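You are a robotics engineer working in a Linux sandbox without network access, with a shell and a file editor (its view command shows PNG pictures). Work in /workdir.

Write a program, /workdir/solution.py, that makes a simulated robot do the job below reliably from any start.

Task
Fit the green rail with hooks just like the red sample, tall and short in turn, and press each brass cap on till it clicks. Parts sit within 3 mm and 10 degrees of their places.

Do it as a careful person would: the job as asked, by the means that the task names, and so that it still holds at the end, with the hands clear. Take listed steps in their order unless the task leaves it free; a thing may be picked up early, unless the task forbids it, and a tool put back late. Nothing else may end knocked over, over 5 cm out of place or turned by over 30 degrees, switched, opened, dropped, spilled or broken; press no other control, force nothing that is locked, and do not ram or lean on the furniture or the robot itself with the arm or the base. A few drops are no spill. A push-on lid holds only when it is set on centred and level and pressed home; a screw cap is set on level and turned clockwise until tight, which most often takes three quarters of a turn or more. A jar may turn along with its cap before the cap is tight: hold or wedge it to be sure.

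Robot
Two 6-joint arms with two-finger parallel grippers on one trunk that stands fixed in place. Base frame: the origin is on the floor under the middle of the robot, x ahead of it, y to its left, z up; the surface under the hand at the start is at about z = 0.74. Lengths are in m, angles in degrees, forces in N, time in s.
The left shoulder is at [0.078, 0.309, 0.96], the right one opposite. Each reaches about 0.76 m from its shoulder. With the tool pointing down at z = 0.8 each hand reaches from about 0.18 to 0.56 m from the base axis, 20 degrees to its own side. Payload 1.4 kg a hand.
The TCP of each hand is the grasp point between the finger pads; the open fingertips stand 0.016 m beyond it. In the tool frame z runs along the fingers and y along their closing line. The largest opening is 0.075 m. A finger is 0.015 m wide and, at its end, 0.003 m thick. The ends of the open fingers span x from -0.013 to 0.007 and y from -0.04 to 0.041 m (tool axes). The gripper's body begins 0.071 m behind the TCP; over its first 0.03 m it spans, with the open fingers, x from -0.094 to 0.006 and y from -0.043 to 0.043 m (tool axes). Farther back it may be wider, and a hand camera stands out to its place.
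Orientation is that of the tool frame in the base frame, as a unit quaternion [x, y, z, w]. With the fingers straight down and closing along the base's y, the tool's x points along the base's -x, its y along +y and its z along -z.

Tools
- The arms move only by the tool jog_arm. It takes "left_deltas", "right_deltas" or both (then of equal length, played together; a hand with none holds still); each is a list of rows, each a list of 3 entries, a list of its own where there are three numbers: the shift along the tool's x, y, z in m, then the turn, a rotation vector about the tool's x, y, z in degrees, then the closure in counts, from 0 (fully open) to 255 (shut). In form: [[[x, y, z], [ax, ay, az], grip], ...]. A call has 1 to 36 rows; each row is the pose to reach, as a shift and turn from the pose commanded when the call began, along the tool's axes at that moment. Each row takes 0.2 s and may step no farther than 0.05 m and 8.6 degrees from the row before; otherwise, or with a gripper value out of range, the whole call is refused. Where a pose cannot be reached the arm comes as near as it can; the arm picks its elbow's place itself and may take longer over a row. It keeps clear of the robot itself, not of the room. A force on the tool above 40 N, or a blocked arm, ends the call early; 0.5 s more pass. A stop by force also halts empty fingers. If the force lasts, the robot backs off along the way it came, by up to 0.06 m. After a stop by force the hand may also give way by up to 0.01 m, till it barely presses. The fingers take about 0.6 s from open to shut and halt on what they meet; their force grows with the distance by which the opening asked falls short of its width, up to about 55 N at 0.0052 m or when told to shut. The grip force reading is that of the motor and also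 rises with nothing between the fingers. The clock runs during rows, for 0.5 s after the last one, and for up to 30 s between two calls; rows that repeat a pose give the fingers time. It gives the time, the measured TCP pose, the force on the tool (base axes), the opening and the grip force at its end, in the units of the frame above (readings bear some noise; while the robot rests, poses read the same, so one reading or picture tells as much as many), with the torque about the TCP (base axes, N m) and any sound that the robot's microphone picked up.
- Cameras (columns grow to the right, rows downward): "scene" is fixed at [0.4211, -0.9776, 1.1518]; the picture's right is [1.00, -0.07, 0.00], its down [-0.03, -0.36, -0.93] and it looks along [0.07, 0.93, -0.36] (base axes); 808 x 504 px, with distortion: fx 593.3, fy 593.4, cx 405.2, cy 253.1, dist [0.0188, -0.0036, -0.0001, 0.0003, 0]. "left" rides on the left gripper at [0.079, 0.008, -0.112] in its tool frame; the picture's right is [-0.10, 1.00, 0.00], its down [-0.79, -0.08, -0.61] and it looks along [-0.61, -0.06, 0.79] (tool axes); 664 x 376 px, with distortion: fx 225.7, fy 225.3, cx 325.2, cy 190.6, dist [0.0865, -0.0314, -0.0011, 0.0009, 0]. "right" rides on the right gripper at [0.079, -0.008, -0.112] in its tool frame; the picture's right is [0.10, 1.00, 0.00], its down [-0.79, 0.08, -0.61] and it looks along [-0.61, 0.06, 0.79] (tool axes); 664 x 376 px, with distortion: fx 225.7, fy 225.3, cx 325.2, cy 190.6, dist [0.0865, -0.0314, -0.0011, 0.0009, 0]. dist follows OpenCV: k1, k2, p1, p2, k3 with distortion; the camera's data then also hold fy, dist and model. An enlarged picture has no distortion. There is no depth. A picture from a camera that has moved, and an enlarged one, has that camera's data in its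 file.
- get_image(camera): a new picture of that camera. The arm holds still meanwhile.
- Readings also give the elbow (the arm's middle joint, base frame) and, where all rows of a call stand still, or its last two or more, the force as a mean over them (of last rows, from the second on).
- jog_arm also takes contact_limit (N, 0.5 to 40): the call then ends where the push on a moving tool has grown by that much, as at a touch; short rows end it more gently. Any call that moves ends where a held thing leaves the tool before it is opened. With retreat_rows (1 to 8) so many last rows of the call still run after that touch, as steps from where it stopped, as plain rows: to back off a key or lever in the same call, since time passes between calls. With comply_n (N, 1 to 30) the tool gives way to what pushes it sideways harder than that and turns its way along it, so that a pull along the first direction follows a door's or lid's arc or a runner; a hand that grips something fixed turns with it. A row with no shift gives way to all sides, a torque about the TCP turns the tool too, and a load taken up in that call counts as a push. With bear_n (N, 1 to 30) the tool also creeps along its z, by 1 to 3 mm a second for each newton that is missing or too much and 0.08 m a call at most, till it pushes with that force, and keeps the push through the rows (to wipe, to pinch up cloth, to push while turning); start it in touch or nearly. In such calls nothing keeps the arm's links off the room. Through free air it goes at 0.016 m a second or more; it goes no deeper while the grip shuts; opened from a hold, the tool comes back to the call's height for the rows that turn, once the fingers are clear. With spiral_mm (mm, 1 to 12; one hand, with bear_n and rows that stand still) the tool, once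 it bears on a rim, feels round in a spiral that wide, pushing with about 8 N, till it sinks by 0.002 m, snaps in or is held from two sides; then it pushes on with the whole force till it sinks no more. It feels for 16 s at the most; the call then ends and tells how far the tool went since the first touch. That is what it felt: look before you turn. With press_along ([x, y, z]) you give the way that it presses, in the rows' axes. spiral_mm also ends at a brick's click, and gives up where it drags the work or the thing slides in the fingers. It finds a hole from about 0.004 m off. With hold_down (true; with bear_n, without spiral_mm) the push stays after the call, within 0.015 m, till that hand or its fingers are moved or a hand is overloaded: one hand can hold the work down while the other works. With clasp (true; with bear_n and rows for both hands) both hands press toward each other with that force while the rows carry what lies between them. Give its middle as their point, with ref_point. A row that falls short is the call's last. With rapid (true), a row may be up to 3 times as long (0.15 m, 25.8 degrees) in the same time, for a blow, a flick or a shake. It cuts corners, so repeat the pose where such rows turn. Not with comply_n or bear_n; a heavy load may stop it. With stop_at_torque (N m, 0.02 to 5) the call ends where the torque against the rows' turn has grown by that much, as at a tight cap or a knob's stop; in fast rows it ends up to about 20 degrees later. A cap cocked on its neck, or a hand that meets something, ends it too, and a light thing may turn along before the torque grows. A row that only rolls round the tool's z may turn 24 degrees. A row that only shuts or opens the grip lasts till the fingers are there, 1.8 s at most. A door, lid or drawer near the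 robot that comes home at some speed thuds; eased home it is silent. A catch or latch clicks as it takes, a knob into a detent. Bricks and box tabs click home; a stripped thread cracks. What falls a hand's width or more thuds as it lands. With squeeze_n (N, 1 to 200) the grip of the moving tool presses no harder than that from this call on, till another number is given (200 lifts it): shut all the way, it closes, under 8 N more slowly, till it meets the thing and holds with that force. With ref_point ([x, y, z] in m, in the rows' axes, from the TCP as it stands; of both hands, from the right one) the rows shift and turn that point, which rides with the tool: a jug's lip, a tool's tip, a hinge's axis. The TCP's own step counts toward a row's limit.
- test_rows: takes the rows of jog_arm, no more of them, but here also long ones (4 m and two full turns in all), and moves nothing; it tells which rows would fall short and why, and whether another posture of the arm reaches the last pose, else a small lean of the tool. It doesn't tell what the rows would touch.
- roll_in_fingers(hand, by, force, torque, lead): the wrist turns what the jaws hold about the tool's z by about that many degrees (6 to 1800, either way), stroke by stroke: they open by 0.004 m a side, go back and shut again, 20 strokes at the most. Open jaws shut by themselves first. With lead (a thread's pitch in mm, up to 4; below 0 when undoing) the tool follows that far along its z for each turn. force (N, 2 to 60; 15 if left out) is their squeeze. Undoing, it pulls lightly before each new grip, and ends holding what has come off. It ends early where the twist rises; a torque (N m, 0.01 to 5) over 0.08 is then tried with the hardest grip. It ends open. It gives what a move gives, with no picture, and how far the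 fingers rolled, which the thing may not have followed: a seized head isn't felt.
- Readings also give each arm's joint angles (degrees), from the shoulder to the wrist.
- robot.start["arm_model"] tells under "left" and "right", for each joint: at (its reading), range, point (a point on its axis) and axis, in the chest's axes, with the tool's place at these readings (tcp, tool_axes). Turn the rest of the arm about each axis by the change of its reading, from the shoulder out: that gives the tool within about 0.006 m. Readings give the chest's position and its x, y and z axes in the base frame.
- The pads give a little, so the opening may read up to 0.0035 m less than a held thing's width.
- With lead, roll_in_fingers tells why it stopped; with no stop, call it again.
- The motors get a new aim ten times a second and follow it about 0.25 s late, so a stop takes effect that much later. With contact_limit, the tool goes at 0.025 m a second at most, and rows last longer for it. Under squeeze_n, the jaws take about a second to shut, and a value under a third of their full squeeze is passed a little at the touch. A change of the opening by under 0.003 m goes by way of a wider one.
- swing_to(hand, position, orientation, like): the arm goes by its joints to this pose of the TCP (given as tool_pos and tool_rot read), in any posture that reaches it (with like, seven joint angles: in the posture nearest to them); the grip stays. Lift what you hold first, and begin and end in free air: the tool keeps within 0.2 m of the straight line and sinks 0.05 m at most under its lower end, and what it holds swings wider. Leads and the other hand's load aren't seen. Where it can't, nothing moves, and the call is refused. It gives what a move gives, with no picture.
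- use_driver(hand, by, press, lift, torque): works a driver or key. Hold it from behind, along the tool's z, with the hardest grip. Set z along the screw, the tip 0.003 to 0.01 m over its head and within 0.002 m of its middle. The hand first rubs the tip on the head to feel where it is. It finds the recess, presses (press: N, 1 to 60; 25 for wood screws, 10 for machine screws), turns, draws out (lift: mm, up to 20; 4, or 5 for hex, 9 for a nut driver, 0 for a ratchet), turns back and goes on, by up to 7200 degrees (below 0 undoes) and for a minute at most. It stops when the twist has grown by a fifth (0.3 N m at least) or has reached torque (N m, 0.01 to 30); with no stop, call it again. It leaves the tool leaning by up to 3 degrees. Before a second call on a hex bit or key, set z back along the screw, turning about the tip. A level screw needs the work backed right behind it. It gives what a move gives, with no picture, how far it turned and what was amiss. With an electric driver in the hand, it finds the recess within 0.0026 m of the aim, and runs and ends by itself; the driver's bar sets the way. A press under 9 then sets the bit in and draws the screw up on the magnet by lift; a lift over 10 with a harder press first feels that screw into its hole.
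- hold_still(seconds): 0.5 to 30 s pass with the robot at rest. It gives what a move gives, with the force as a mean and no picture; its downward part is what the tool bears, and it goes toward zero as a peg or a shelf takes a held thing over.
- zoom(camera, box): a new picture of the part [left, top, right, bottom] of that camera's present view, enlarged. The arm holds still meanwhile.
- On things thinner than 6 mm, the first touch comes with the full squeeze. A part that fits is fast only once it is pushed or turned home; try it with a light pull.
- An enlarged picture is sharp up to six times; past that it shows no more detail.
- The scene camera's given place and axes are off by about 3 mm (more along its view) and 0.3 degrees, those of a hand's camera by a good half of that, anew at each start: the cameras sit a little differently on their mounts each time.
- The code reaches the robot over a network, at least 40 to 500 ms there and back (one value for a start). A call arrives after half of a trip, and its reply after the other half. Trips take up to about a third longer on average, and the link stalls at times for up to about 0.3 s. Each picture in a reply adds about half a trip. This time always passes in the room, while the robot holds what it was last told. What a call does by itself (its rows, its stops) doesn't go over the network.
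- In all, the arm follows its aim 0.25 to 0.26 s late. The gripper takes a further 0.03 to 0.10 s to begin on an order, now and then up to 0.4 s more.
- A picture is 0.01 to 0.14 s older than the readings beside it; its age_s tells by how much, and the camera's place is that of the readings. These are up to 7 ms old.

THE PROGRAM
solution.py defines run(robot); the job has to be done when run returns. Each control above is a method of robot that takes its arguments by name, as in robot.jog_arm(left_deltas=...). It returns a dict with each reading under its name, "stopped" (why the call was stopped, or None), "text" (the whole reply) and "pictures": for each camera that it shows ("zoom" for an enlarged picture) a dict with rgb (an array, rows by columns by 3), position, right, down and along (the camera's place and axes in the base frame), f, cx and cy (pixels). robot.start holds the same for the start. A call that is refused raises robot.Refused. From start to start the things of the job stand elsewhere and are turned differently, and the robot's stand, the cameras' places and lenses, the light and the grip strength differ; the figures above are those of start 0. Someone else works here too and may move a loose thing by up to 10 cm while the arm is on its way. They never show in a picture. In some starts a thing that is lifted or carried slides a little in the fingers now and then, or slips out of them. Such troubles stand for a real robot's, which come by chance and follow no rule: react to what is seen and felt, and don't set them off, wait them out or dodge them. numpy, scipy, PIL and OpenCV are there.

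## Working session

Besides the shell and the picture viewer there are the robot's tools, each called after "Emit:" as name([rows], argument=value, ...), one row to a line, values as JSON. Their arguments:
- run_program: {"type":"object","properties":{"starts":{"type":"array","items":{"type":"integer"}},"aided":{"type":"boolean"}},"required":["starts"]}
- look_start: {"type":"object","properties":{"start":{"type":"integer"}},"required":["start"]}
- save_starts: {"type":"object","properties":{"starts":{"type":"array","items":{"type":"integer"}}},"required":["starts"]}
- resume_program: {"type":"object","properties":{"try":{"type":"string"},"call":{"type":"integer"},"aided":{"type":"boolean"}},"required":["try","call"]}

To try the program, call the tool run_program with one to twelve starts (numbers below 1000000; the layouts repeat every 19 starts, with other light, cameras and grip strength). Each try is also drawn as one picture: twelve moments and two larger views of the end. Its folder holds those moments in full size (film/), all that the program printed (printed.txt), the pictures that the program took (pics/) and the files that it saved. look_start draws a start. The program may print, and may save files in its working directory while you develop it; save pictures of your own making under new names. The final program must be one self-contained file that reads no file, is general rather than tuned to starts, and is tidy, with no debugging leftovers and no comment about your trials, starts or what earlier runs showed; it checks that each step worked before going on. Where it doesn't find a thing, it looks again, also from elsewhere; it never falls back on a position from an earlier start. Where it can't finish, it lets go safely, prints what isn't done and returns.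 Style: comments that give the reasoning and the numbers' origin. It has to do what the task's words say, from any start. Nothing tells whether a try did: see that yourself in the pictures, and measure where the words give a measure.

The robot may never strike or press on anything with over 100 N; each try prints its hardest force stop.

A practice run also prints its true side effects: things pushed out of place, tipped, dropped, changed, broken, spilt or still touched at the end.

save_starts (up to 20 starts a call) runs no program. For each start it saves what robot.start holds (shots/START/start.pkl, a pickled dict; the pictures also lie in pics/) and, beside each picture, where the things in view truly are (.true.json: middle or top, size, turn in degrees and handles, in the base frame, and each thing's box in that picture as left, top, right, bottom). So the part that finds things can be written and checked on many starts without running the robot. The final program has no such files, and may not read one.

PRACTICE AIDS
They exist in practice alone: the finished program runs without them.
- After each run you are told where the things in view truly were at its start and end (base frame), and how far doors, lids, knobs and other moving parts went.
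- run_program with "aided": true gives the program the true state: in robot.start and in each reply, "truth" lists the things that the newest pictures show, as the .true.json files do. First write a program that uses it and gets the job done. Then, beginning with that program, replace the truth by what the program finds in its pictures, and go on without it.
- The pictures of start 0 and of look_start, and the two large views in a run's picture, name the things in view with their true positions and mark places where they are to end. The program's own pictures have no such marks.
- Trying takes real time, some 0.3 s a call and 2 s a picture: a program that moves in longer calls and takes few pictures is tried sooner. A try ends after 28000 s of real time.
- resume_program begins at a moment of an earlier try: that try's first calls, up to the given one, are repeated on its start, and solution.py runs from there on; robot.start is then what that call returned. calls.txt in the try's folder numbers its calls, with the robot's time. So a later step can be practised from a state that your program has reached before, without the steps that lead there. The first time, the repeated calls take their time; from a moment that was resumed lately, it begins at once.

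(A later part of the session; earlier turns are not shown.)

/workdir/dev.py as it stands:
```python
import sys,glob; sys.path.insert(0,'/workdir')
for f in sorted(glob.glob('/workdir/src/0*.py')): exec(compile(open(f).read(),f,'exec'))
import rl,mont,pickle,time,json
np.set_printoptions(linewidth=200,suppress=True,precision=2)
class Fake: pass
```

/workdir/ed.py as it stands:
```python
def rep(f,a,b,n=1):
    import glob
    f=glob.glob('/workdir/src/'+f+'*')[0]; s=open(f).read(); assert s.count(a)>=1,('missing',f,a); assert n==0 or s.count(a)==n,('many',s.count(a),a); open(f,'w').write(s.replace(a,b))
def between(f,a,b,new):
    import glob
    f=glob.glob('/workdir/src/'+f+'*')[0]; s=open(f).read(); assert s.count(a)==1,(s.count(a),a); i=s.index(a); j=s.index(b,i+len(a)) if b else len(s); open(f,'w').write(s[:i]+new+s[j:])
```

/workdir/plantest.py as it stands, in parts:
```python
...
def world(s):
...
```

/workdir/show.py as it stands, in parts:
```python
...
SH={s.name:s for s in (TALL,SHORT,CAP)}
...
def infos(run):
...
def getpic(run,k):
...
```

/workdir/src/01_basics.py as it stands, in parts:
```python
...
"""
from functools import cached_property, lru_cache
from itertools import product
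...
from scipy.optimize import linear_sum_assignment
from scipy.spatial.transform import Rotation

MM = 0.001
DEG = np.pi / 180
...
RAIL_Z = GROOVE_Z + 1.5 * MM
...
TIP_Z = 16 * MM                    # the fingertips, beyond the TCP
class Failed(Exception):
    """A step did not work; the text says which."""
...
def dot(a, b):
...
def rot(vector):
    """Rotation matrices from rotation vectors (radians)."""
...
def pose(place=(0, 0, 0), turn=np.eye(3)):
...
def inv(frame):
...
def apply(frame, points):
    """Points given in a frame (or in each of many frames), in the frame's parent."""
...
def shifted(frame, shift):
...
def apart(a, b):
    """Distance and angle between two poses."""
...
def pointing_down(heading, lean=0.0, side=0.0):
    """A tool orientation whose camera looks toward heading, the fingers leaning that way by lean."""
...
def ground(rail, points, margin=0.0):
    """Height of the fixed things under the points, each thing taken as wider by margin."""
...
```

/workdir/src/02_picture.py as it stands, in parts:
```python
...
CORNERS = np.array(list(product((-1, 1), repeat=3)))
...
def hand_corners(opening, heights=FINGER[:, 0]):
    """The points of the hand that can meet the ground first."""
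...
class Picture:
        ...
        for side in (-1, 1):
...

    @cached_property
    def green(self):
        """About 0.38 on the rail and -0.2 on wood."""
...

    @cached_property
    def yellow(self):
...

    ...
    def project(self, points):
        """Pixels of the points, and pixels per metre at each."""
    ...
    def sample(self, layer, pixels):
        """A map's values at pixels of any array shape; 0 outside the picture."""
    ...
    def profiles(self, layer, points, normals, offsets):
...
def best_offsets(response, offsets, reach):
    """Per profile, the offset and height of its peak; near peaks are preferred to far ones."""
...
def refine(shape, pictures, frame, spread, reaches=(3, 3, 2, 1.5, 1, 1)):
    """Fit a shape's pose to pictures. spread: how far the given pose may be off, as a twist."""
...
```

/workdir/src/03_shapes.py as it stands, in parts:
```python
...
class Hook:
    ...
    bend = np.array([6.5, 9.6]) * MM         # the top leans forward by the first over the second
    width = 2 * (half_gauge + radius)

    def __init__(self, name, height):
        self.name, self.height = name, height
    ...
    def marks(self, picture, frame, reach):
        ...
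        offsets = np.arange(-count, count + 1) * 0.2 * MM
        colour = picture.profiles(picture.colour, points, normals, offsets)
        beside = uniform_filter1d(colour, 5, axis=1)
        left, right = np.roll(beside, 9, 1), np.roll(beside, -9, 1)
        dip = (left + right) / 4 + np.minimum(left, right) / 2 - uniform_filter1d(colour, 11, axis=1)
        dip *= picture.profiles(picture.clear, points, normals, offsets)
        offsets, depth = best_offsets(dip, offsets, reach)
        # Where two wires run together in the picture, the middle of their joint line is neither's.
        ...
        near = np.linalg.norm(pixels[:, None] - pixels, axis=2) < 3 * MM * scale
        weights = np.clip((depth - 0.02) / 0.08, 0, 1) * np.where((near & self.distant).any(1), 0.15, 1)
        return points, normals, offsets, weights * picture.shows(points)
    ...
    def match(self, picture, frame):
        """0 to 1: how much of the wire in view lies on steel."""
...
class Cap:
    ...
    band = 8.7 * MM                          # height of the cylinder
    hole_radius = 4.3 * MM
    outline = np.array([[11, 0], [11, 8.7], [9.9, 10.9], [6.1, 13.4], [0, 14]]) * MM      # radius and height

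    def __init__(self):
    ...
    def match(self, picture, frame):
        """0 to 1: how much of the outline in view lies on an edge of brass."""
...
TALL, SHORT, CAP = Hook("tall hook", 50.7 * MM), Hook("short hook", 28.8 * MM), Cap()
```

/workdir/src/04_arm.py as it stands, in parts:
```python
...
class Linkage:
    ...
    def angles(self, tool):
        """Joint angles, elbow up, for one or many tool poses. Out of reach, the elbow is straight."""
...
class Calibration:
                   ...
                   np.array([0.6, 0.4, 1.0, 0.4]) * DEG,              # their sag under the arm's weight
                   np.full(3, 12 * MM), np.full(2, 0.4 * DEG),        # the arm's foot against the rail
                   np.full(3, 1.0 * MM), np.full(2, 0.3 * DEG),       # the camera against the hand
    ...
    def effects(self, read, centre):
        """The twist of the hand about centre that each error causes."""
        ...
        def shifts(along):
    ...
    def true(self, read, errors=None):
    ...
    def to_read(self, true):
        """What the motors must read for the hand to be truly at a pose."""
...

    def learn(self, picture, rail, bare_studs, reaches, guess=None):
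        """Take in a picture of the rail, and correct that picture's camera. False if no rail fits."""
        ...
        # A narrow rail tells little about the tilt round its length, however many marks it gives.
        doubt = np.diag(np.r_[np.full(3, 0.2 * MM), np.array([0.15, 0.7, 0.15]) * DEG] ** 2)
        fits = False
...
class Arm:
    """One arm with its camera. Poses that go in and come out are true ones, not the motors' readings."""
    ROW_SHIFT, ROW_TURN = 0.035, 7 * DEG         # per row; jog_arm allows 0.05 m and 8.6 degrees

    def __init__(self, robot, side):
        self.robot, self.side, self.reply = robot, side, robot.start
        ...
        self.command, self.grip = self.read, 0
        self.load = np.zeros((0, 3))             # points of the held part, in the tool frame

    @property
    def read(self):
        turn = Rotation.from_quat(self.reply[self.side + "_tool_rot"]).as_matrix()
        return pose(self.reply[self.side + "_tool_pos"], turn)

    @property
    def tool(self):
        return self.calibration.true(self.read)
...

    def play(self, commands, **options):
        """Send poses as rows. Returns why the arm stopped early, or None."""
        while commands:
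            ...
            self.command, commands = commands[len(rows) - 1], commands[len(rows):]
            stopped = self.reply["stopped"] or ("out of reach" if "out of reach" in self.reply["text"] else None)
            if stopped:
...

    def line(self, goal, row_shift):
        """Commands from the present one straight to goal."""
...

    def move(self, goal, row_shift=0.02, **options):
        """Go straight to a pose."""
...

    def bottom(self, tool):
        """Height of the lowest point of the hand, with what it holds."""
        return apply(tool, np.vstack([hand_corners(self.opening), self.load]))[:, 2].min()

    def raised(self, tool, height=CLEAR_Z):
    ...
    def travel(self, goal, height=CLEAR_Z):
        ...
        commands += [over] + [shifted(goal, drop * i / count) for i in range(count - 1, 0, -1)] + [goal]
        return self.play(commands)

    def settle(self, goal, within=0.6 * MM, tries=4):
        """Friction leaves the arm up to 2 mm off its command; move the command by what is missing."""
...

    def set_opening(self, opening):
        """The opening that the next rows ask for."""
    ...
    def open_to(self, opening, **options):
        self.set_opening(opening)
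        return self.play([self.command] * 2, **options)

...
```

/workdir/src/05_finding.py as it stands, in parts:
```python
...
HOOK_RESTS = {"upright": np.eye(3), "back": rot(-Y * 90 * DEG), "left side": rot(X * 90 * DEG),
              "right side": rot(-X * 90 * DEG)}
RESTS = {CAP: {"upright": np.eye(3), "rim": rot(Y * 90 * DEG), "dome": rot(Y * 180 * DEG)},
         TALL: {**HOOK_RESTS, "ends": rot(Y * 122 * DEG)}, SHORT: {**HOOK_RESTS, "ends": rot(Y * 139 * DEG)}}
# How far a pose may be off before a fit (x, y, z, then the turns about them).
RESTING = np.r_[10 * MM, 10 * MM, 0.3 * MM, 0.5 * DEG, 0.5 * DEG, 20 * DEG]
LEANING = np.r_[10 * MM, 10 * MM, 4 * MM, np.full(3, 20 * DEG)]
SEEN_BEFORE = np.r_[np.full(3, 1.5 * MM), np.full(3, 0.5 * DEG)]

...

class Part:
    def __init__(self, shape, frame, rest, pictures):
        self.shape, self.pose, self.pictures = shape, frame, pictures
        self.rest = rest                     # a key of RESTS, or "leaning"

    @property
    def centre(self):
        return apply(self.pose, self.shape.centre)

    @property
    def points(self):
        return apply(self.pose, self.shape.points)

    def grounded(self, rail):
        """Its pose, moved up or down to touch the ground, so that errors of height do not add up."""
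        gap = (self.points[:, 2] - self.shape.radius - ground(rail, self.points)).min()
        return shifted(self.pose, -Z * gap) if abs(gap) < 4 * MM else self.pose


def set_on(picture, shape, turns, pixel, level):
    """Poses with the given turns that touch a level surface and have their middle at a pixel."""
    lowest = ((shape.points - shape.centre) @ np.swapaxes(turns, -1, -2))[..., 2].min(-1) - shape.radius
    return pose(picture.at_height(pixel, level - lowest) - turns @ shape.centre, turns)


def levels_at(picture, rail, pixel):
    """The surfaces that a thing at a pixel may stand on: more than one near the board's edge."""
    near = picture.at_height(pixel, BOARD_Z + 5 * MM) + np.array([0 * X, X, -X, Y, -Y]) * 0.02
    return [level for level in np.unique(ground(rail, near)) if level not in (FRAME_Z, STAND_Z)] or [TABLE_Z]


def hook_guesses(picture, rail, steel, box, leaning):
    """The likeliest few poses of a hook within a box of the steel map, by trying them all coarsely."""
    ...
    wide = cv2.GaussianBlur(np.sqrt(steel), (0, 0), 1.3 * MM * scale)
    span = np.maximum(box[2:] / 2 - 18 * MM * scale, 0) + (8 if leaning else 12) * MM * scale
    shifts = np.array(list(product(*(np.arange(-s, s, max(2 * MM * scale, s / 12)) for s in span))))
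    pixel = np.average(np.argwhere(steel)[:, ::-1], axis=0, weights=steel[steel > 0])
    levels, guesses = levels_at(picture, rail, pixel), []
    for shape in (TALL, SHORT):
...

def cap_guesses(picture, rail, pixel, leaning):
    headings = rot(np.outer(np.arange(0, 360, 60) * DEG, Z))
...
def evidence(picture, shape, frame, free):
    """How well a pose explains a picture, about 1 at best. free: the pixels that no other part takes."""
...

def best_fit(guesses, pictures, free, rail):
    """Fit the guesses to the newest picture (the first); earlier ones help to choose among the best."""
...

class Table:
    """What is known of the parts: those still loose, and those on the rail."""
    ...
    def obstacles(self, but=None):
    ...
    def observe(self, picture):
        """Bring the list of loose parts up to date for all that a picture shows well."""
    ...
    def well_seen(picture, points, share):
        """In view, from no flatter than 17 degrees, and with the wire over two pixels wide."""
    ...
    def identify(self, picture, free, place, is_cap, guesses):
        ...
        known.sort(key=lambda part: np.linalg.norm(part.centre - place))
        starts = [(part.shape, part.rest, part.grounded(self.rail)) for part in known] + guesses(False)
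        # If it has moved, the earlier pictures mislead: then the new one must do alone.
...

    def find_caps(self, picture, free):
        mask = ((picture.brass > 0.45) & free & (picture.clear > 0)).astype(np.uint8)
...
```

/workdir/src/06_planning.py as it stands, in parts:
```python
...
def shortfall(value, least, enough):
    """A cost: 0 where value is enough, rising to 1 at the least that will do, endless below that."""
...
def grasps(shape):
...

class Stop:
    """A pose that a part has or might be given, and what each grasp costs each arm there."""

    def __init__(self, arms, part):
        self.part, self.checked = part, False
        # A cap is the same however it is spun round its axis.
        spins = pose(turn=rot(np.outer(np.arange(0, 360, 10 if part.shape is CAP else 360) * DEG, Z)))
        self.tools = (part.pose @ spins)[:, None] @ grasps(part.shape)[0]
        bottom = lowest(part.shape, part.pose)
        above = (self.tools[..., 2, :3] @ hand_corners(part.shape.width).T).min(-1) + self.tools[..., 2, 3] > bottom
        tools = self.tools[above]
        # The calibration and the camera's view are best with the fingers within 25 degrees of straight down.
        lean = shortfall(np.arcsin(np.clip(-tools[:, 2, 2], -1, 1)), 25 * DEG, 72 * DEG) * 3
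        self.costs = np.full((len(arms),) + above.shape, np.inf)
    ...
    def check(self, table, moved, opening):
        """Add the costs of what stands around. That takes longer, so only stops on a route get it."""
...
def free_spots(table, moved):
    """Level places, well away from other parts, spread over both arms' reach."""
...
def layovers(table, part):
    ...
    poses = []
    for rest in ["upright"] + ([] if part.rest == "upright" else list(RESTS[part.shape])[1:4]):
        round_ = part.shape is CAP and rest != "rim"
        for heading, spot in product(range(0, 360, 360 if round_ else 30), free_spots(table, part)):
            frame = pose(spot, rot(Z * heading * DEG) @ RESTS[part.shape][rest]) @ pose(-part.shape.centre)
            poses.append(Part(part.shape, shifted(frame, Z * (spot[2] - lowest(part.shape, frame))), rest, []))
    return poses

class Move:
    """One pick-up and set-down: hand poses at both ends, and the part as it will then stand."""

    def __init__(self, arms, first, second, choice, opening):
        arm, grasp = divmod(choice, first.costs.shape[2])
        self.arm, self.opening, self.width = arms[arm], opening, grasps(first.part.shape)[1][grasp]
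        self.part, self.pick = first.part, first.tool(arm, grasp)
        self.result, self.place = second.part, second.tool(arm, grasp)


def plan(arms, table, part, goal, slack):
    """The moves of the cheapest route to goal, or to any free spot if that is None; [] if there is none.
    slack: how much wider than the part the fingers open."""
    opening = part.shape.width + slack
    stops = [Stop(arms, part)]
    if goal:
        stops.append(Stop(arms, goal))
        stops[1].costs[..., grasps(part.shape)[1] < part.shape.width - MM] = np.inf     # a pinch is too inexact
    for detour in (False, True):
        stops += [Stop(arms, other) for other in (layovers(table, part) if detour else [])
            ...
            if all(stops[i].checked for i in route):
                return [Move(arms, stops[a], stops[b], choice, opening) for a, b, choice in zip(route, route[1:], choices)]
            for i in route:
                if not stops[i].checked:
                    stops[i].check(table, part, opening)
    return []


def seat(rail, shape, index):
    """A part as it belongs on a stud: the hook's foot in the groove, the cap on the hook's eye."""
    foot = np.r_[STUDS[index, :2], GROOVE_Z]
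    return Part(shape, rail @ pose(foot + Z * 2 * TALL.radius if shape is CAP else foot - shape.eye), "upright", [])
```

View /workdir/pics/m.png

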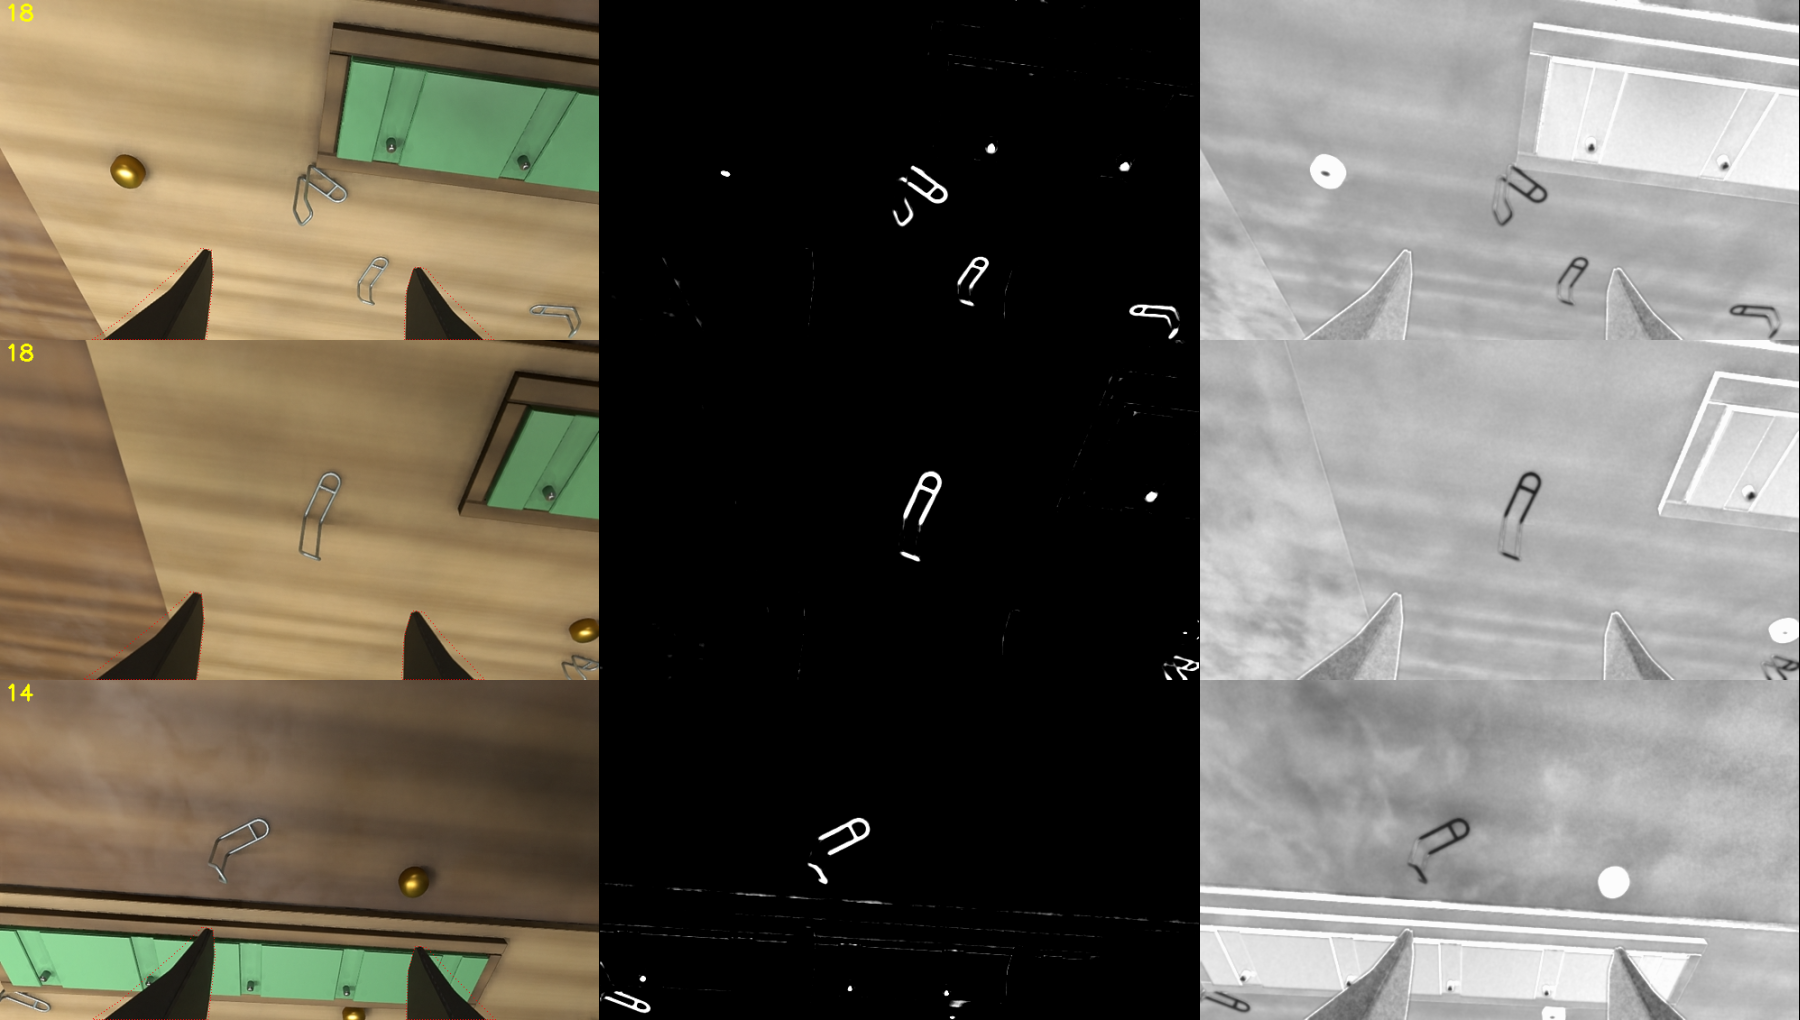

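```bash
cd /workdir && cat > regress.py <<'E'
exec(open('/workdir/show.py').read().split("if __name__")[0])
from multiprocessing import Pool
NM={'tall wire hook':TALL,'short wire hook':SHORT,'brass dome cap':CAP}
def railtrue(run):
    return pose([*[o['centre'] for i in infos(run)[0].values() for o in i['truth'] or [] if o['name']=='green rail'][0][:2],0])
def one(a):
    run,k=a; cv2.setNumThreads(1); p=getpic(run,k); rail=p.info['rail']; T=Table(rail); T.fitted=[Part(SH[n],f,'upright',[]) for n,f in p.info['fitted']]; T.observe(p); out=[]; used=set()
    for o in p.info['truth']:
        if o['name'] in NM:
            c=apply(rail@inv(railtrue(run)),o['centre']); s=NM[o['name']]
            if any(np.linalg.norm(q.centre-c)<0.015 for q in T.fitted): continue
            q=[q for q in T.loose if np.linalg.norm(q.centre-c)<0.03 and (q.shape is CAP)==(s is CAP)]; q.sort(key=lambda q:np.linalg.norm(q.centre-c))
            sc=p.project(c)[1]/1000; tag=f"{run[:3]}_{run.split('start')[1]}:{k} {s.name[:5]} t{o['tilt']} sc{sc:.1f}"
            if q:
                q=q[0]; used.add(q); tilt=np.arccos(np.clip(q.pose[2,2],-1,1))/DEG
                ok=q.shape is s and abs(tilt-o['tilt'])<12 and not (q.rest=='leaning' and o['tilt']%90<3)
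                out.append(('ok' if ok else 'wrong',s.name,q.shape.match(p,q.pose),tag+f" -> {q.shape.name[:5]} {q.rest} {tilt:.0f} {q.shape.match(p,q.pose):.2f}"))
            elif T.well_seen(p,c+CORNERS*0.02,1.0): out.append(('miss',s.name,0,tag))
    out+=[('extra',q.shape.name,0,f"{run[:3]}_{run.split('start')[1]}:{k} {q.shape.name} {q.rest} {q.centre.round(2)} {q.shape.match(p,q.pose):.2f}") for q in T.loose if q not in used]
    return out
if __name__=='__main__':
    runs=[r.split('/')[-1] for a in sys.argv[1:] for r in sorted(glob.glob('runs/'+a))]
    jobs=[(r,k) for r in runs for k,i in infos(r)[0].items() if 'rail' in i]; t=time.time()
    R=sum(Pool(2).map(one,jobs,1),[])
    print(len(jobs),'pics',f'{time.time()-t:.0f}s',{k:sum(r[0]==k for r in R) for k in ('ok','wrong','miss','extra')},{n:np.percentile([r[2] for r in R if r[0]=='ok' and r[1]==n],[5,50]) for n in SH})
    print(' | '.join(r[0]+' '+r[3] for r in R if r[0]!='ok')[:3500])
E
export OMP_NUM_THREADS=1; python3 regress.py '007*' '008*'
cat > /tmp/e.py <<'E'
import sys; sys.path.insert(0,'/workdir')
from ed import *
between('02','''    @cached_property
    def steel(self):''','''    @cached_property
    def brass''','''    def around(self, layer):
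        """A map's median over the centimetre around each pixel."""
        width = int(np.clip(6 * MM * self.scale, 5, 40)) * 2 + 1
        low, step = layer.min(), (np.ptp(layer) + 1e-3) / 255
        return cv2.medianBlur(np.round((layer - low) / step).astype(np.uint8), width) * step + low

    @cached_property
    def wire(self):
        """How much greyer a pixel is than its surroundings. Upright wire mirrors the wood's colour
        but not its brightness, so a difference in that counts too."""
        shade = self.around(self.light) - self.light
        return self.around(self.colour) - self.colour + 0.2 * np.minimum(np.maximum(shade, -0.5 * shade), 0.4)

    @cached_property
    def steel(self):
        """0 to 1; near-black pixels have no colour to go by."""
        bright = np.clip((self.rgb[..., 2] - 22) / 14, 0, 1)
        return np.clip((self.wire - 0.045) / 0.09, 0, 1) * bright * self.clear

''')
rep('03','colour = picture.profiles(picture.colour, points, normals, offsets)','wire = picture.profiles(picture.wire, points, normals, offsets)')
rep('03','uniform_filter1d(colour, 5, axis=1)','uniform_filter1d(wire, 5, axis=1)')
rep('03','dip = (left + right) / 4 + np.minimum(left, right) / 2 - uniform_filter1d(colour, 11, axis=1)','ridge = uniform_filter1d(wire, 11, axis=1) - (left + right) / 4 - np.maximum(left, right) / 2')
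rep('03','dip *= ','ridge *= '); rep('03','depth = best_offsets(dip,','height = best_offsets(ridge,'); rep('03','(depth - 0.02)','(height - 0.02)')
E
python3 /tmp/e.py;  python3 regress.py '007*' '008*'
```

```text
53 pics 15s {'ok': 53, 'wrong': 39, 'miss': 1, 'extra': 0} {'tall hook': array([0.64, 0.96]), 'short hook': array([0.74, 0.94]), 'cap': array([0.7 , 0.82])}
wrong 007_18:17 cap t0 sc1.3 -> cap leaning 133 0.75 | wrong 007_18:18 cap t0 sc1.1 -> cap rim 90 0.45 | miss 007_18:19 tall  t0 sc2.1 | wrong 007_18:21 cap t0 sc1.7 -> cap leaning 34 0.96 | wrong 007_18:22 cap t0 sc1.2 -> cap leaning 137 0.85 | wrong 007_18:36 cap t0 sc1.7 -> cap leaning 143 0.73 | wrong 007_18:37 cap t0 sc1.4 -> cap leaning 140 0.89 | wrong 007_18:37 cap t0 sc1.2 -> cap leaning 127 0.71 | wrong 007_18:38 cap t0 sc2.3 -> cap leaning 151 0.88 | wrong 007_18:38 cap t0 sc1.7 -> cap leaning 39 0.90 | wrong 007_18:40 cap t0 sc1.4 -> cap leaning 22 0.92 | wrong 007_18:40 cap t0 sc1.1 -> cap leaning 121 0.63 | wrong 007_18:41 tall  t65 sc1.6 -> short leaning 64 0.85 | wrong 007_18:41 cap t0 sc1.6 -> cap leaning 149 0.83 | wrong 007_18:42 cap t0 sc2.8 -> cap rim 90 0.88 | wrong 007_18:43 tall  t65 sc3.8 -> short leaning 144 0.84 | wrong 007_18:43 cap t0 sc3.8 -> cap dome 180 0.71 | wrong 007_18:44 cap t0 sc3.8 -> cap leaning 5 0.97 | wrong 007_18:46 tall  t65 sc3.8 -> tall  leaning 88 0.75 | wrong 007_18:47 tall  t65 sc3.9 -> tall  ends 121 0.71 | wrong 007_18:49 tall  t65 sc3.9 -> tall  leaning 89 0.76 | wrong 007_18:50 cap t0 sc3.8 -> cap leaning 4 0.97 | wrong 007_18:51 cap t0 sc3.7 -> cap leaning 4 0.98 | wrong 007_18:52 cap t0 sc3.8 -> cap leaning 5 0.97 | wrong 007_18:53 cap t0 sc3.8 -> cap leaning 37 0.90 | wrong 007_18:53 cap t0 sc3.4 -> cap leaning 5 0.95 | wrong 007_18:56 cap t0 sc3.0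 -> cap rim 90 0.86 | wrong 007_18:58 cap t0 sc3.8 -> cap leaning 36 0.93 | wrong 008_0:14 cap t0 sc1.1 -> cap leaning 137 0.91 | wrong 008_0:15 cap t0 sc1.1 -> cap leaning 120 0.66 | wrong 008_0:15 cap t0 sc1.5 -> cap leaning 36 0.88 | wrong 008_0:18 cap t0 sc1.5 -> cap leaning 41 0.91 | wrong 008_10:14 tall  t0 sc1.3 -> short upright 0 0.74 | wrong 008_10:15 cap t0 sc1.3 -> cap leaning 45 0.85 | wrong 008_10:16 cap t0 sc1.6 -> cap leaning 47 0.80 | wrong 008_10:16 cap t0 sc2.0 -> cap leaning 34 0.89 | wrong 008_10:18 tall  t0 sc1.7 -> short upright 0 0.68 | wrong 008_10:18 cap t0 sc1.3 -> cap leaning 18 0.84 | wrong 008_10:33 cap t0 sc2.8 -> cap leaning 42 0.94 | wrong 008_10:33 cap t0 sc5.7 -> cap leaning 23 0.87
53 pics 13s {'ok': 53, 'wrong': 40, 'miss': 0, 'extra': 0} {'tall hook': array([0.79, 0.98]), 'short hook': array([0.88, 0.98]), 'cap': array([0.7 , 0.82])}
wrong 007_18:17 cap t0 sc1.3 -> cap leaning 133 0.75 | wrong 007_18:18 cap t0 sc1.1 -> cap rim 90 0.45 | wrong 007_18:21 cap t0 sc1.7 -> cap leaning 34 0.96 | wrong 007_18:22 cap t0 sc1.2 -> cap leaning 137 0.85 | wrong 007_18:36 tall  t65 sc1.7 -> tall  leaning 132 0.97 | wrong 007_18:36 cap t0 sc1.7 -> cap leaning 143 0.73 | wrong 007_18:37 cap t0 sc1.4 -> cap leaning 140 0.89 | wrong 007_18:37 cap t0 sc1.2 -> cap leaning 127 0.71 | wrong 007_18:38 cap t0 sc2.3 -> cap leaning 151 0.88 | wrong 007_18:38 cap t0 sc1.7 -> cap leaning 39 0.90 | wrong 007_18:40 cap t0 sc1.4 -> cap leaning 22 0.92 | wrong 007_18:40 cap t0 sc1.1 -> cap leaning 121 0.63 | wrong 007_18:41 tall  t65 sc1.6 -> short leaning 63 0.84 | wrong 007_18:41 cap t0 sc1.6 -> cap leaning 149 0.83 | wrong 007_18:42 cap t0 sc2.8 -> cap rim 90 0.88 | wrong 007_18:43 tall  t65 sc3.8 -> short leaning 144 0.84 | wrong 007_18:43 cap t0 sc3.8 -> cap dome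 180 0.71 | wrong 007_18:44 cap t0 sc3.8 -> cap leaning 5 0.97 | wrong 007_18:46 tall  t65 sc3.8 -> tall  leaning 87 0.76 | wrong 007_18:47 tall  t65 sc3.9 -> tall  ends 121 0.73 | wrong 007_18:48 tall  t65 sc3.6 -> short leaning 61 0.91 | wrong 007_18:49 tall  t65 sc3.9 -> tall  leaning 90 0.77 | wrong 007_18:50 cap t0 sc3.8 -> cap leaning 4 0.97 | wrong 007_18:51 cap t0 sc3.7 -> cap leaning 4 0.98 | wrong 007_18:52 cap t0 sc3.8 -> cap leaning 5 0.97 | wrong 007_18:53 cap t0 sc3.8 -> cap leaning 37 0.90 | wrong 007_18:53 cap t0 sc3.4 -> cap leaning 5 0.95 | wrong 007_18:56 cap t0 sc3.0 -> cap rim 90 0.86 | wrong 007_18:58 cap t0 sc3.8 -> cap leaning 36 0.93 | wrong 008_0:14 cap t0 sc1.1 -> cap leaning 137 0.91 | wrong 008_0:15 cap t0 sc1.1 -> cap leaning 120 0.66 | wrong 008_0:15 cap t0 sc1.5 -> cap leaning 36 0.88 | wrong 008_0:18 cap t0 sc1.5 -> cap leaning 41 0.91 | wrong 008_10:14 tall  t0 sc1.3 -> short upright 0 0.84 | wrong 008_10:15 cap t0 sc1.3 -> cap leaning 45 0.85 | wrong 008_10:16 cap t0 sc1.6 -> cap leaning 47 0.80 | wrong 008_10:16 cap t0 sc2.0 -> cap leaning 34 0.89 | wrong 008_10:18 cap t0 sc1.3 -> cap leaning 18 0.84 | wrong 008_10:33 cap t0 sc2.8 -> cap leaning 42 0.94 | wrong 008_10:33 cap t0 sc5.7 -> cap leaning 23 0.87
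```

```bash
cd /workdir && cat > /tmp/e.py <<'E'
import sys; sys.path.insert(0,'/workdir')
from ed import *
# ---- finding
rep('05','RESTING = np.r_[10 * MM, 10 * MM, 0.3 * MM, 0.5 * DEG, 0.5 * DEG, 20 * DEG]','RESTING = np.r_[10 * MM, 10 * MM, 4 * MM, 0.7 * DEG, 0.7 * DEG, 20 * DEG]')
rep('05','SEEN_BEFORE = np.r_[np.full(3, 1.5 * MM), np.full(3, 0.5 * DEG)]','SEEN_BEFORE = np.r_[np.full(3, 2 * MM), np.full(3, 0.7 * DEG)]\nCLOSE = 2.4 / MM                             # pixels per metre from which a view counts as close')
between('05','class Part:','def set_on','''class Part:
    def __init__(self, shape, frame, rest, pictures=()):
        self.shape, self.pose, self.pictures = shape, frame, list(pictures)
        self.rest = rest                     # a key of RESTS, "leaning", "held" or "fitted"

    @property
    def centre(self):
        return apply(self.pose, self.shape.centre)

    @property
    def points(self):
        return apply(self.pose, self.shape.points)

    @cached_property
    def sure(self):
        """Whether close views bear its pose out: one for a part that stands upright, else two."""
        close = [picture for picture in self.pictures if picture.project(self.centre)[1] > CLOSE]
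        matches = [self.shape.match(picture, refine(self.shape, [picture], self.pose, SEEN_BEFORE)) for picture in close]
        return sum(match > self.shape.good_match for match in matches) >= (1 if self.rest == "upright" else 2)

    def gap(self, rail):
        """How far it floats over the ground."""
        return (self.points[:, 2] - self.shape.radius - ground(rail, self.points, -1.5 * MM)).min()

    def has_prop(self, rail, others):
        """Whether a step or another part is near enough to lean on."""
        step = ground(rail, self.points, 6 * MM).max() > ground(rail, self.points, -6 * MM).min()
        on_rail = ground(rail, self.centre) == RAIL_Z
        return step or on_rail or any(cdist(self.points, other.points).min() < 6 * MM for other in others)


''')
rep('01','from scipy.spatial.transform','from scipy.spatial.distance import cdist\nfrom scipy.spatial.transform')
rep('03','    width = 2 * (half_gauge + radius)\n','    width = 2 * (half_gauge + radius)\n    least_match, good_match = 0.62, 0.9\n')
rep('03','    hole_radius = 4.3 * MM\n','    hole_radius = 4.3 * MM\n    least_match, good_match = 0.3, 0.65\n')
between('05','    levels, guesses = levels_at','def cap_guesses','''    levels, guesses, random = levels_at(picture, rail, pixel), [], np.random.default_rng(0)

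    def scores(shape, turns, shifts):
        """For each turn (last axis) and shift: how much more wire lies on steel than off it."""
        pixels = picture.project(apply(set_on(picture, shape, turns, pixel, levels[0]), shape.points[::3]))[0]
        spots = (pixels[..., 0] + 1j * pixels[..., 1]).astype(np.complex64)
        # Points that fall together in the picture share one vote.
        votes = 1 / (abs(spots[:, None] - spots[:, :, None]) < 2.4 * MM * scale).sum(2)
        return np.array([dot(picture.sample(wide, pixels + shift[..., None, :]) - 0.22, votes) for shift in shifts])

    for shape in (TALL, SHORT):
        if leaning:
            groups = {"leaning": Rotation.random(2000, random_state=0).as_matrix()}
        else:
            groups = {name: rot(np.outer(np.arange(0, 360, 8) * DEG, Z)) @ turn for name, turn in RESTS[shape].items()}
        for rest, turns in groups.items():
            table = scores(shape, turns, shifts)
            best = np.argsort(-table.max(0))[:120 if leaning else 1]
            turns, places, values = turns[best], shifts[table.argmax(0)[best]], table.max(0)[best]
            # So few turns in space lie some 15 degrees apart, so each of the best climbs on by small trials.
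            for size in np.geomspace(1, 0.2, 150 if leaning else 0):
                new_turns = rot(random.normal(0, 10 * DEG * size, (len(best), 3))) @ turns
                new_places = places + random.normal(0, 2.5 * MM * scale * size, places.shape)
                new_values = scores(shape, new_turns, [new_places])[0]
                up = new_values > values
                turns[up], places[up], values[up] = new_turns[up], new_places[up], new_values[up]
            guesses += [(values[i], shape, rest, turns[i], pixel + places[i]) for i in np.argsort(-values)[:8]]
    guesses.sort(key=lambda guess: -guess[0])
    return [(shape, rest, set_on(picture, shape, turn, at, level))
            for _, shape, rest, turn, at in guesses[:12 if leaning else 4] for level in levels]


''')
rep('05','(8 if leaning else 12) * MM * scale','12 * MM * scale')
rep('05','max(2 * MM * scale, s / 12)','max(2 * MM * scale, s / (7 if leaning else 12))')
between('05','def best_fit','class Table','''def best_fit(guesses, pictures, free, rail, others):
    """Fit the guesses to the newest picture (the first); earlier ones help to choose among the best."""
    fits = []
    for shape, rest, frame in guesses:
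        frame = refine(shape, pictures[:1], frame, LEANING if rest == "leaning" else RESTING, (5, 4, 3, 2, 1.5, 1, 1))
        part = Part(shape, frame, rest, pictures)
        # Parts neither float nor sink, most stand upright, and none leans on nothing.
        doubt = max(abs(part.gap(rail)) - 4 * MM, 0) / (40 * MM) + {"upright": 0, "leaning": 0.07, "rim": 0.1}.get(rest, 0.03)
        doubt += 0.25 * (rest == "leaning" and not part.has_prop(rail, others))
        fits.append([evidence(pictures[0], shape, frame, free), doubt, part])
    fits = sorted(fits, key=lambda fit: fit[1] - fit[0])[:6]
    for fit in fits:
        part = fit[2]
        # Its size in one picture gives the distance less well than the ground on which it lies.
        sight = part.centre - pictures[0].camera[:3, 3]
        part.match = part.shape.match(pictures[0], part.pose)
        part.pose = shifted(part.pose, -sight * np.clip(part.gap(rail), -8 * MM, 8 * MM) / sight[2])
        earlier = [evidence(old, part.shape, refine(part.shape, [old], part.pose, SEEN_BEFORE), True) for old in pictures[1:]]
        fit[0] = np.average([fit[0]] + earlier, weights=[picture.project(part.centre)[1] ** 2 for picture in pictures])
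    score, doubt, part = max(fits, key=lambda fit: fit[0] - fit[1])
    return score - doubt, part


''')
rep('05','''"held" or "fitted"
''','''"held" or "fitted"
        self.match = 0.0                     # how well its shape fitted the newest of its pictures
''')
between('05','        starts = [(part.shape','    def find_caps','''        starts = [(part.shape, part.rest, part.pose) for part in known] + guesses(False)
        others = self.obstacles(known[0] if known else None)
        # If it has moved, the earlier pictures mislead: then the new one must do alone.
        for earlier in [part.pictures[:2] for part in known[:1] if part.pictures] + [[]]:
            score, part = best_fit(starts, [picture] + earlier, free, self.rail, others)
            if part.match < 0.9 or part.rest != "upright" or part.has_prop(self.rail, others):
                other = best_fit(guesses(True), [picture] + earlier, free, self.rail, others)
                part = other[1] if other[0] > score else part
            if part.match > part.shape.least_match:
                return part
        return None

''')
# ---- arm
rep('04','''        self.load = np.zeros((0, 3))             # points of the held part, in the tool frame
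''','''        self.held = None                         # a Part, with its pose in the tool frame
        self.clicks = 0
''')
rep('04','np.vstack([hand_corners(self.opening), self.load])','np.vstack([hand_corners(self.opening)] + ([self.held.points] if self.held else []))')
rep('04','''    def play(self, commands, **options):
        """Send poses as rows. Returns why the arm stopped early, or None."""''','''    @property
    def push(self):
        """The upward force on the hand, good to 2 or 3 N."""
        return self.reply[self.side + "_ft_force"][2]

    def play(self, commands, **options):
        """Send poses as rows."""''')
between('04','            stopped = self.reply["stopped"] or','    def line','''            self.clicks += bool(re.search("heard:.*(snap|click)", self.reply["text"]))
            if self.reply["stopped"] or "out of reach" in self.reply["text"]:
                self.command = self.read
                raise Failed(self.reply["stopped"] or f"the {self.side} arm fell short of a pose")

''')
rep('01','from functools','import re\nfrom functools')
between('04','    def move(self','    def bottom','''    def move(self, goal, row_shift=0.02):
        """Go straight to a pose."""
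        self.play(self.line(self.calibration.to_read(goal), row_shift))

    def rise(self):
        """Go straight up to the safe height."""
        self.move(self.raised(self.calibration.true(self.command)), 0.012)
        self.resync()

    def resync(self):
        """The robot shifts its aim unasked after a push. In free air the reading shows where it now is."""
        distance, angle = apart(self.command, self.read)
        if distance > 3 * MM or angle > 1.2 * DEG:
            self.command = self.read

''')
rep('04','''        return self.play(commands)
''','''        self.play(commands)
        self.resync()
''')
between('04','    def settle','    def set_opening','''    def settle(self, goal, within=0.7 * MM):
        """Friction leaves the arm up to 2 mm off its command; move the command by what is missing."""
        goal = self.calibration.to_read(goal)
        for attempt in range(8):
            miss = apply(goal, Z * TIP_Z) - apply(self.read, Z * TIP_Z)
            if np.linalg.norm(miss) < within * (1 + attempt / 10) and apart(self.command, goal)[1] < 0.5 * DEG:
                break
            lead = apply(self.command, Z * TIP_Z) + 0.8 * miss - apply(goal, Z * TIP_Z)
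            self.play(self.line(shifted(goal, np.clip(lead, -6 * MM, 6 * MM)), 0.02))

    def lower(self, depth, force, step=1.2 * MM):
        """Step down till the hand pushes with force (N) or a click is heard. False if depth runs out first.
        Friction alone can feign a small force or a small lag, so it takes both, or a clear lag."""
        push, lag, clicks = self.push, (self.read - self.command)[2, 3], self.clicks
        for _ in range(int(np.ceil(depth / step))):
            self.play([shifted(self.command, -Z * step)])
            behind = (self.read - self.command)[2, 3] - lag
            log("      lower", round(apply(self.tool, Z * TIP_Z)[2] * 1000, 1), round(behind * 1000, 1), round(self.push - push, 1))
            if self.clicks > clicks or behind > (MM if self.push - push > force else 4 * MM + force / self.STIFFNESS):
                return True
        return False

''')
rep('04','''8.6 degrees
''','''8.6 degrees
    STIFFNESS = 2.5 / MM                         # newtons of push for each metre that the arm lags its command
''')
rep('04','        return self.play([self.command] * 2, **options)','        self.play([self.command] * 2, **options)')
rep('04','''    def learn(self, picture''','''    def touched(self, read, point, height):
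        """Take in that a point of the hand (tool frame) bears on a surface. False if that cannot be."""
        slope = self.effects(read, apply(read, point))[2]
        miss = height - apply(self.true(read), point)[2]
        log("touch", apply(read, point), "miss", round(miss * 1000, 1), "sigma", round(1000 * np.sqrt(slope @ self.covariance @ slope), 1))
        if abs(miss) > 11 * MM:
            return False
        gain = self.covariance @ slope / (slope @ self.covariance @ slope + (0.4 * MM) ** 2)
        self.errors = self.errors + gain * miss
        self.covariance = self.covariance - np.outer(gain, slope @ self.covariance)
        return True

    def learn(self, picture''')
rep('04','np.full(3, 12 * MM), np.full(2, 0.4 * DEG),        #','np.full(3, 12 * MM), 0.4 * DEG, 1.0 * DEG,         #')
rep('04','[0.15, 0.7, 0.15]','[0.15, 2.0, 0.15]')
# ---- planning
between('06','class Stop:','        bottom = lowest','''class Stop:
    """A pose that a part has or might be given, and what each grasp costs each arm there."""

    def __init__(self, arms, part, grips=None):
        self.part, self.checked = part, False
        # A cap is the same however it is spun round its axis.
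        spins = pose(turn=rot(np.outer(np.arange(0, 360, 10 if part.shape is CAP else 360) * DEG, Z)))
        self.tools = (part.pose @ spins)[:, None] @ (grasps(part.shape)[0] if grips is None else grips)
''')
rep('06','+ self.tools[..., 2, 3] > bottom\n','''+ self.tools[..., 2, 3] > bottom
        if part.rest == "fitted" and grips is None:
            above &= grasps(part.shape)[1] > part.shape.width - MM      # a pinch is too inexact for the rail
''')
rep('06','''    stops = [Stop(arms, part)]
    if goal:
        stops.append(Stop(arms, goal))
        stops[1].costs[..., grasps(part.shape)[1] < part.shape.width - MM] = np.inf     # a pinch is too inexact
''','''    stops = [Stop(arms, part)] + ([Stop(arms, goal)] if goal else [])
''')
rep('06','''    for rest in ["upright"] + ([] if part.rest == "upright" else list(RESTS[part.shape])[1:4]):
        round_ = part.shape is CAP and rest != "rim"
        for heading, spot in product(range(0, 360, 360 if round_ else 30), free_spots(table, part)):''','''    for rest in ["upright"] if part.rest == "upright" or part.shape is CAP else HOOK_RESTS:
        for heading, spot in product(range(0, 360, 360 if part.shape is CAP else 30), free_spots(table, part)):''')
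rep('06',', rest, []))',', rest))'); rep('06','"upright", [])','"fitted")')
between('06','class Move:','def plan','''class Move:
    """One pick-up, and the part as it is to stand after it; None for a cap that is to be turned over."""

    def __init__(self, arms, stop, choice, result, slack):
        arm, grasp = divmod(choice, stop.costs.shape[2])
        self.arm, self.part, self.tool, self.result = arms[arm], stop.part, stop.tool(arm, grasp), result
        self.width, self.opening = grasps(stop.part.shape)[1][grasp], stop.part.shape.width + slack


''')
between('06','def plan','    opening = part','''def plan(arms, table, part, goal, slack):
    """The first move of the cheapest route to goal, or to any free spot if that is None; None if there is
    no route. slack: how much wider than the part the fingers open."""
''')
rep('06','return [Move(arms, stops[a], stops[b], choice, opening) for a, b, choice in zip(route, route[1:], choices)]','return Move(arms, stops[0], choices[0], stops[route[1]].part, slack)')
rep('06','''                    stops[i].check(table, part, opening)
    return []
''','''                    stops[i].check(table, part, opening)
    return None


def plan_turning(arms, table, cap, slack):
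    """A move that takes a cap from its hollow side, leaving the dome free for the other hand."""
    stop = Stop(arms, cap)
    stop.check(table, cap, CAP.width + slack)
    tools, _, gripping = grasps(CAP)
    # Tips that reach less far over the cylinder leave more of it to the other hand.
    costs = stop.costs.min(1) + gripping + 3 * shortfall(tools[:, 2, 2], 0.5, 1.0) + 0.25 * tools[:, 2, 3] / MM
    return Move(arms, stop, costs.argmin(), None, slack) if np.isfinite(costs.min()) else None


def plan_handover(giver, taker):
    """The giver's pose for passing its cap on, and the taker's grasp in the cap's frame."""
    cap = giver.held.pose
    # The taker's fingers lie crosswise to the giver's and end 3 mm short of the cap's flat face.
    heading = np.arctan2(cap[1, 1], cap[1, 0])
    turns = np.array([pointing_down(heading + half, lean * DEG) for half in (0, np.pi) for lean in (12, 18)])
    grips = pose(Z * 3 * MM - TIP_Z * turns[:, :, 2], turns)
    places = np.array([[x, 0, 0.95] for x in (0.36, 0.42, 0.48)])
    frames = pose(places[:, None], Rotation.random(20000, random_state=0).as_matrix()).reshape(-1, 4, 4)
    frames = frames[frames[:, 1, 2] * taker.sign > 0.8]
    giving, taking = frames @ inv(cap), frames[:, None] @ grips
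    room = np.minimum(giver.linkage.room(giving)[:, None], taker.linkage.room(taking))
    room = np.minimum(room, taker.linkage.room(taking @ pose(-Z * 0.07)))
    frame, grip = np.unravel_index(room.argmax(), room.shape)
    log("handover room", room.max() / DEG, giver.linkage.angles(giving[frame]) / DEG, taker.linkage.angles(taking[frame, grip]) / DEG, frames[frame][:3, 2:].T.ravel())
    return giving[frame], grips[grip]


def plan_release(arm, table, wishes, opening):
    """The first of the wished poses that the held part can be given, and the hand's pose for it."""
    for wish in wishes:
        stop = Stop([arm], wish, inv(arm.held.pose)[None])
        stop.check(table, None, opening)
        if np.isfinite(stop.costs.min()):
            return wish, stop.tool(0, 0)
    return None, None
''')
E
python3 /tmp/e.py; python3 regress.py '007*' '008*'; cat > /tmp/a.py <<'E'
exec(open('/workdir/plantest.py').read().split("if __name__")[0])
log=print
arms,tb=world(5); print(arms[0].linkage.low/DEG,arms[0].linkage.high/DEG)
c=[p for p in tb.loose if p.rest=='dome'][0]; m=plan_turning(arms,tb,c,13*MM); m.arm.held=Part(CAP,inv(m.tool)@c.pose,'held'); print(m.arm.side,m.arm.held.pose*[1,1,1,1000])
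plan_handover(arms[0],arms[1])
E
python3 /tmp/a.py
```

```text
53 pics 19s {'ok': 81, 'wrong': 12, 'miss': 0, 'extra': 0} {'tall hook': array([0.82, 0.99]), 'short hook': array([0.87, 0.98]), 'cap': array([0.32, 0.73])}
wrong 007_18:38 cap t0 sc2.3 -> cap dome 180 0.51 | wrong 007_18:40 cap t0 sc1.4 -> cap leaning 22 0.87 | wrong 007_18:41 cap t0 sc1.6 -> cap dome 180 0.60 | wrong 007_18:43 short t0 sc3.9 -> short leaning 1 1.00 | wrong 007_18:43 cap t0 sc3.8 -> cap dome 180 0.67 | wrong 007_18:47 short t0 sc4.1 -> short leaning 1 1.00 | wrong 007_18:47 cap t0 sc3.8 -> cap dome 180 0.55 | wrong 007_18:48 tall  t65 sc3.6 -> short leaning 61 0.91 | wrong 007_18:49 tall  t65 sc3.9 -> tall  ends 121 0.72 | wrong 007_18:56 cap t0 sc3.0 -> cap rim 90 0.83 | wrong 008_0:14 cap t0 sc1.1 -> cap leaning 137 0.90 | wrong 008_10:14 tall  t0 sc1.3 -> short upright 0 0.84
[-173.    -88.01   14.    -74.26  -88.   -118.  ] [148.   117.99 161.26 101.74  88.   118.  ]
left [[  -0.77    0.64   -0.     -0.  ]
 [  -0.64   -0.77    0.      0.  ]
 [   0.      0.      1.     10.65]
 [   0.      0.      0.   1000.  ]]
handover room 18.211388863502535 [-15.67  42.63  93.84 -53.26 -69.79 -38.25] [ 14.61  38.27  94.19 -17.07  61.91  97.24] [ 0.08 -1.    0.04  0.48  0.    0.95]
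```

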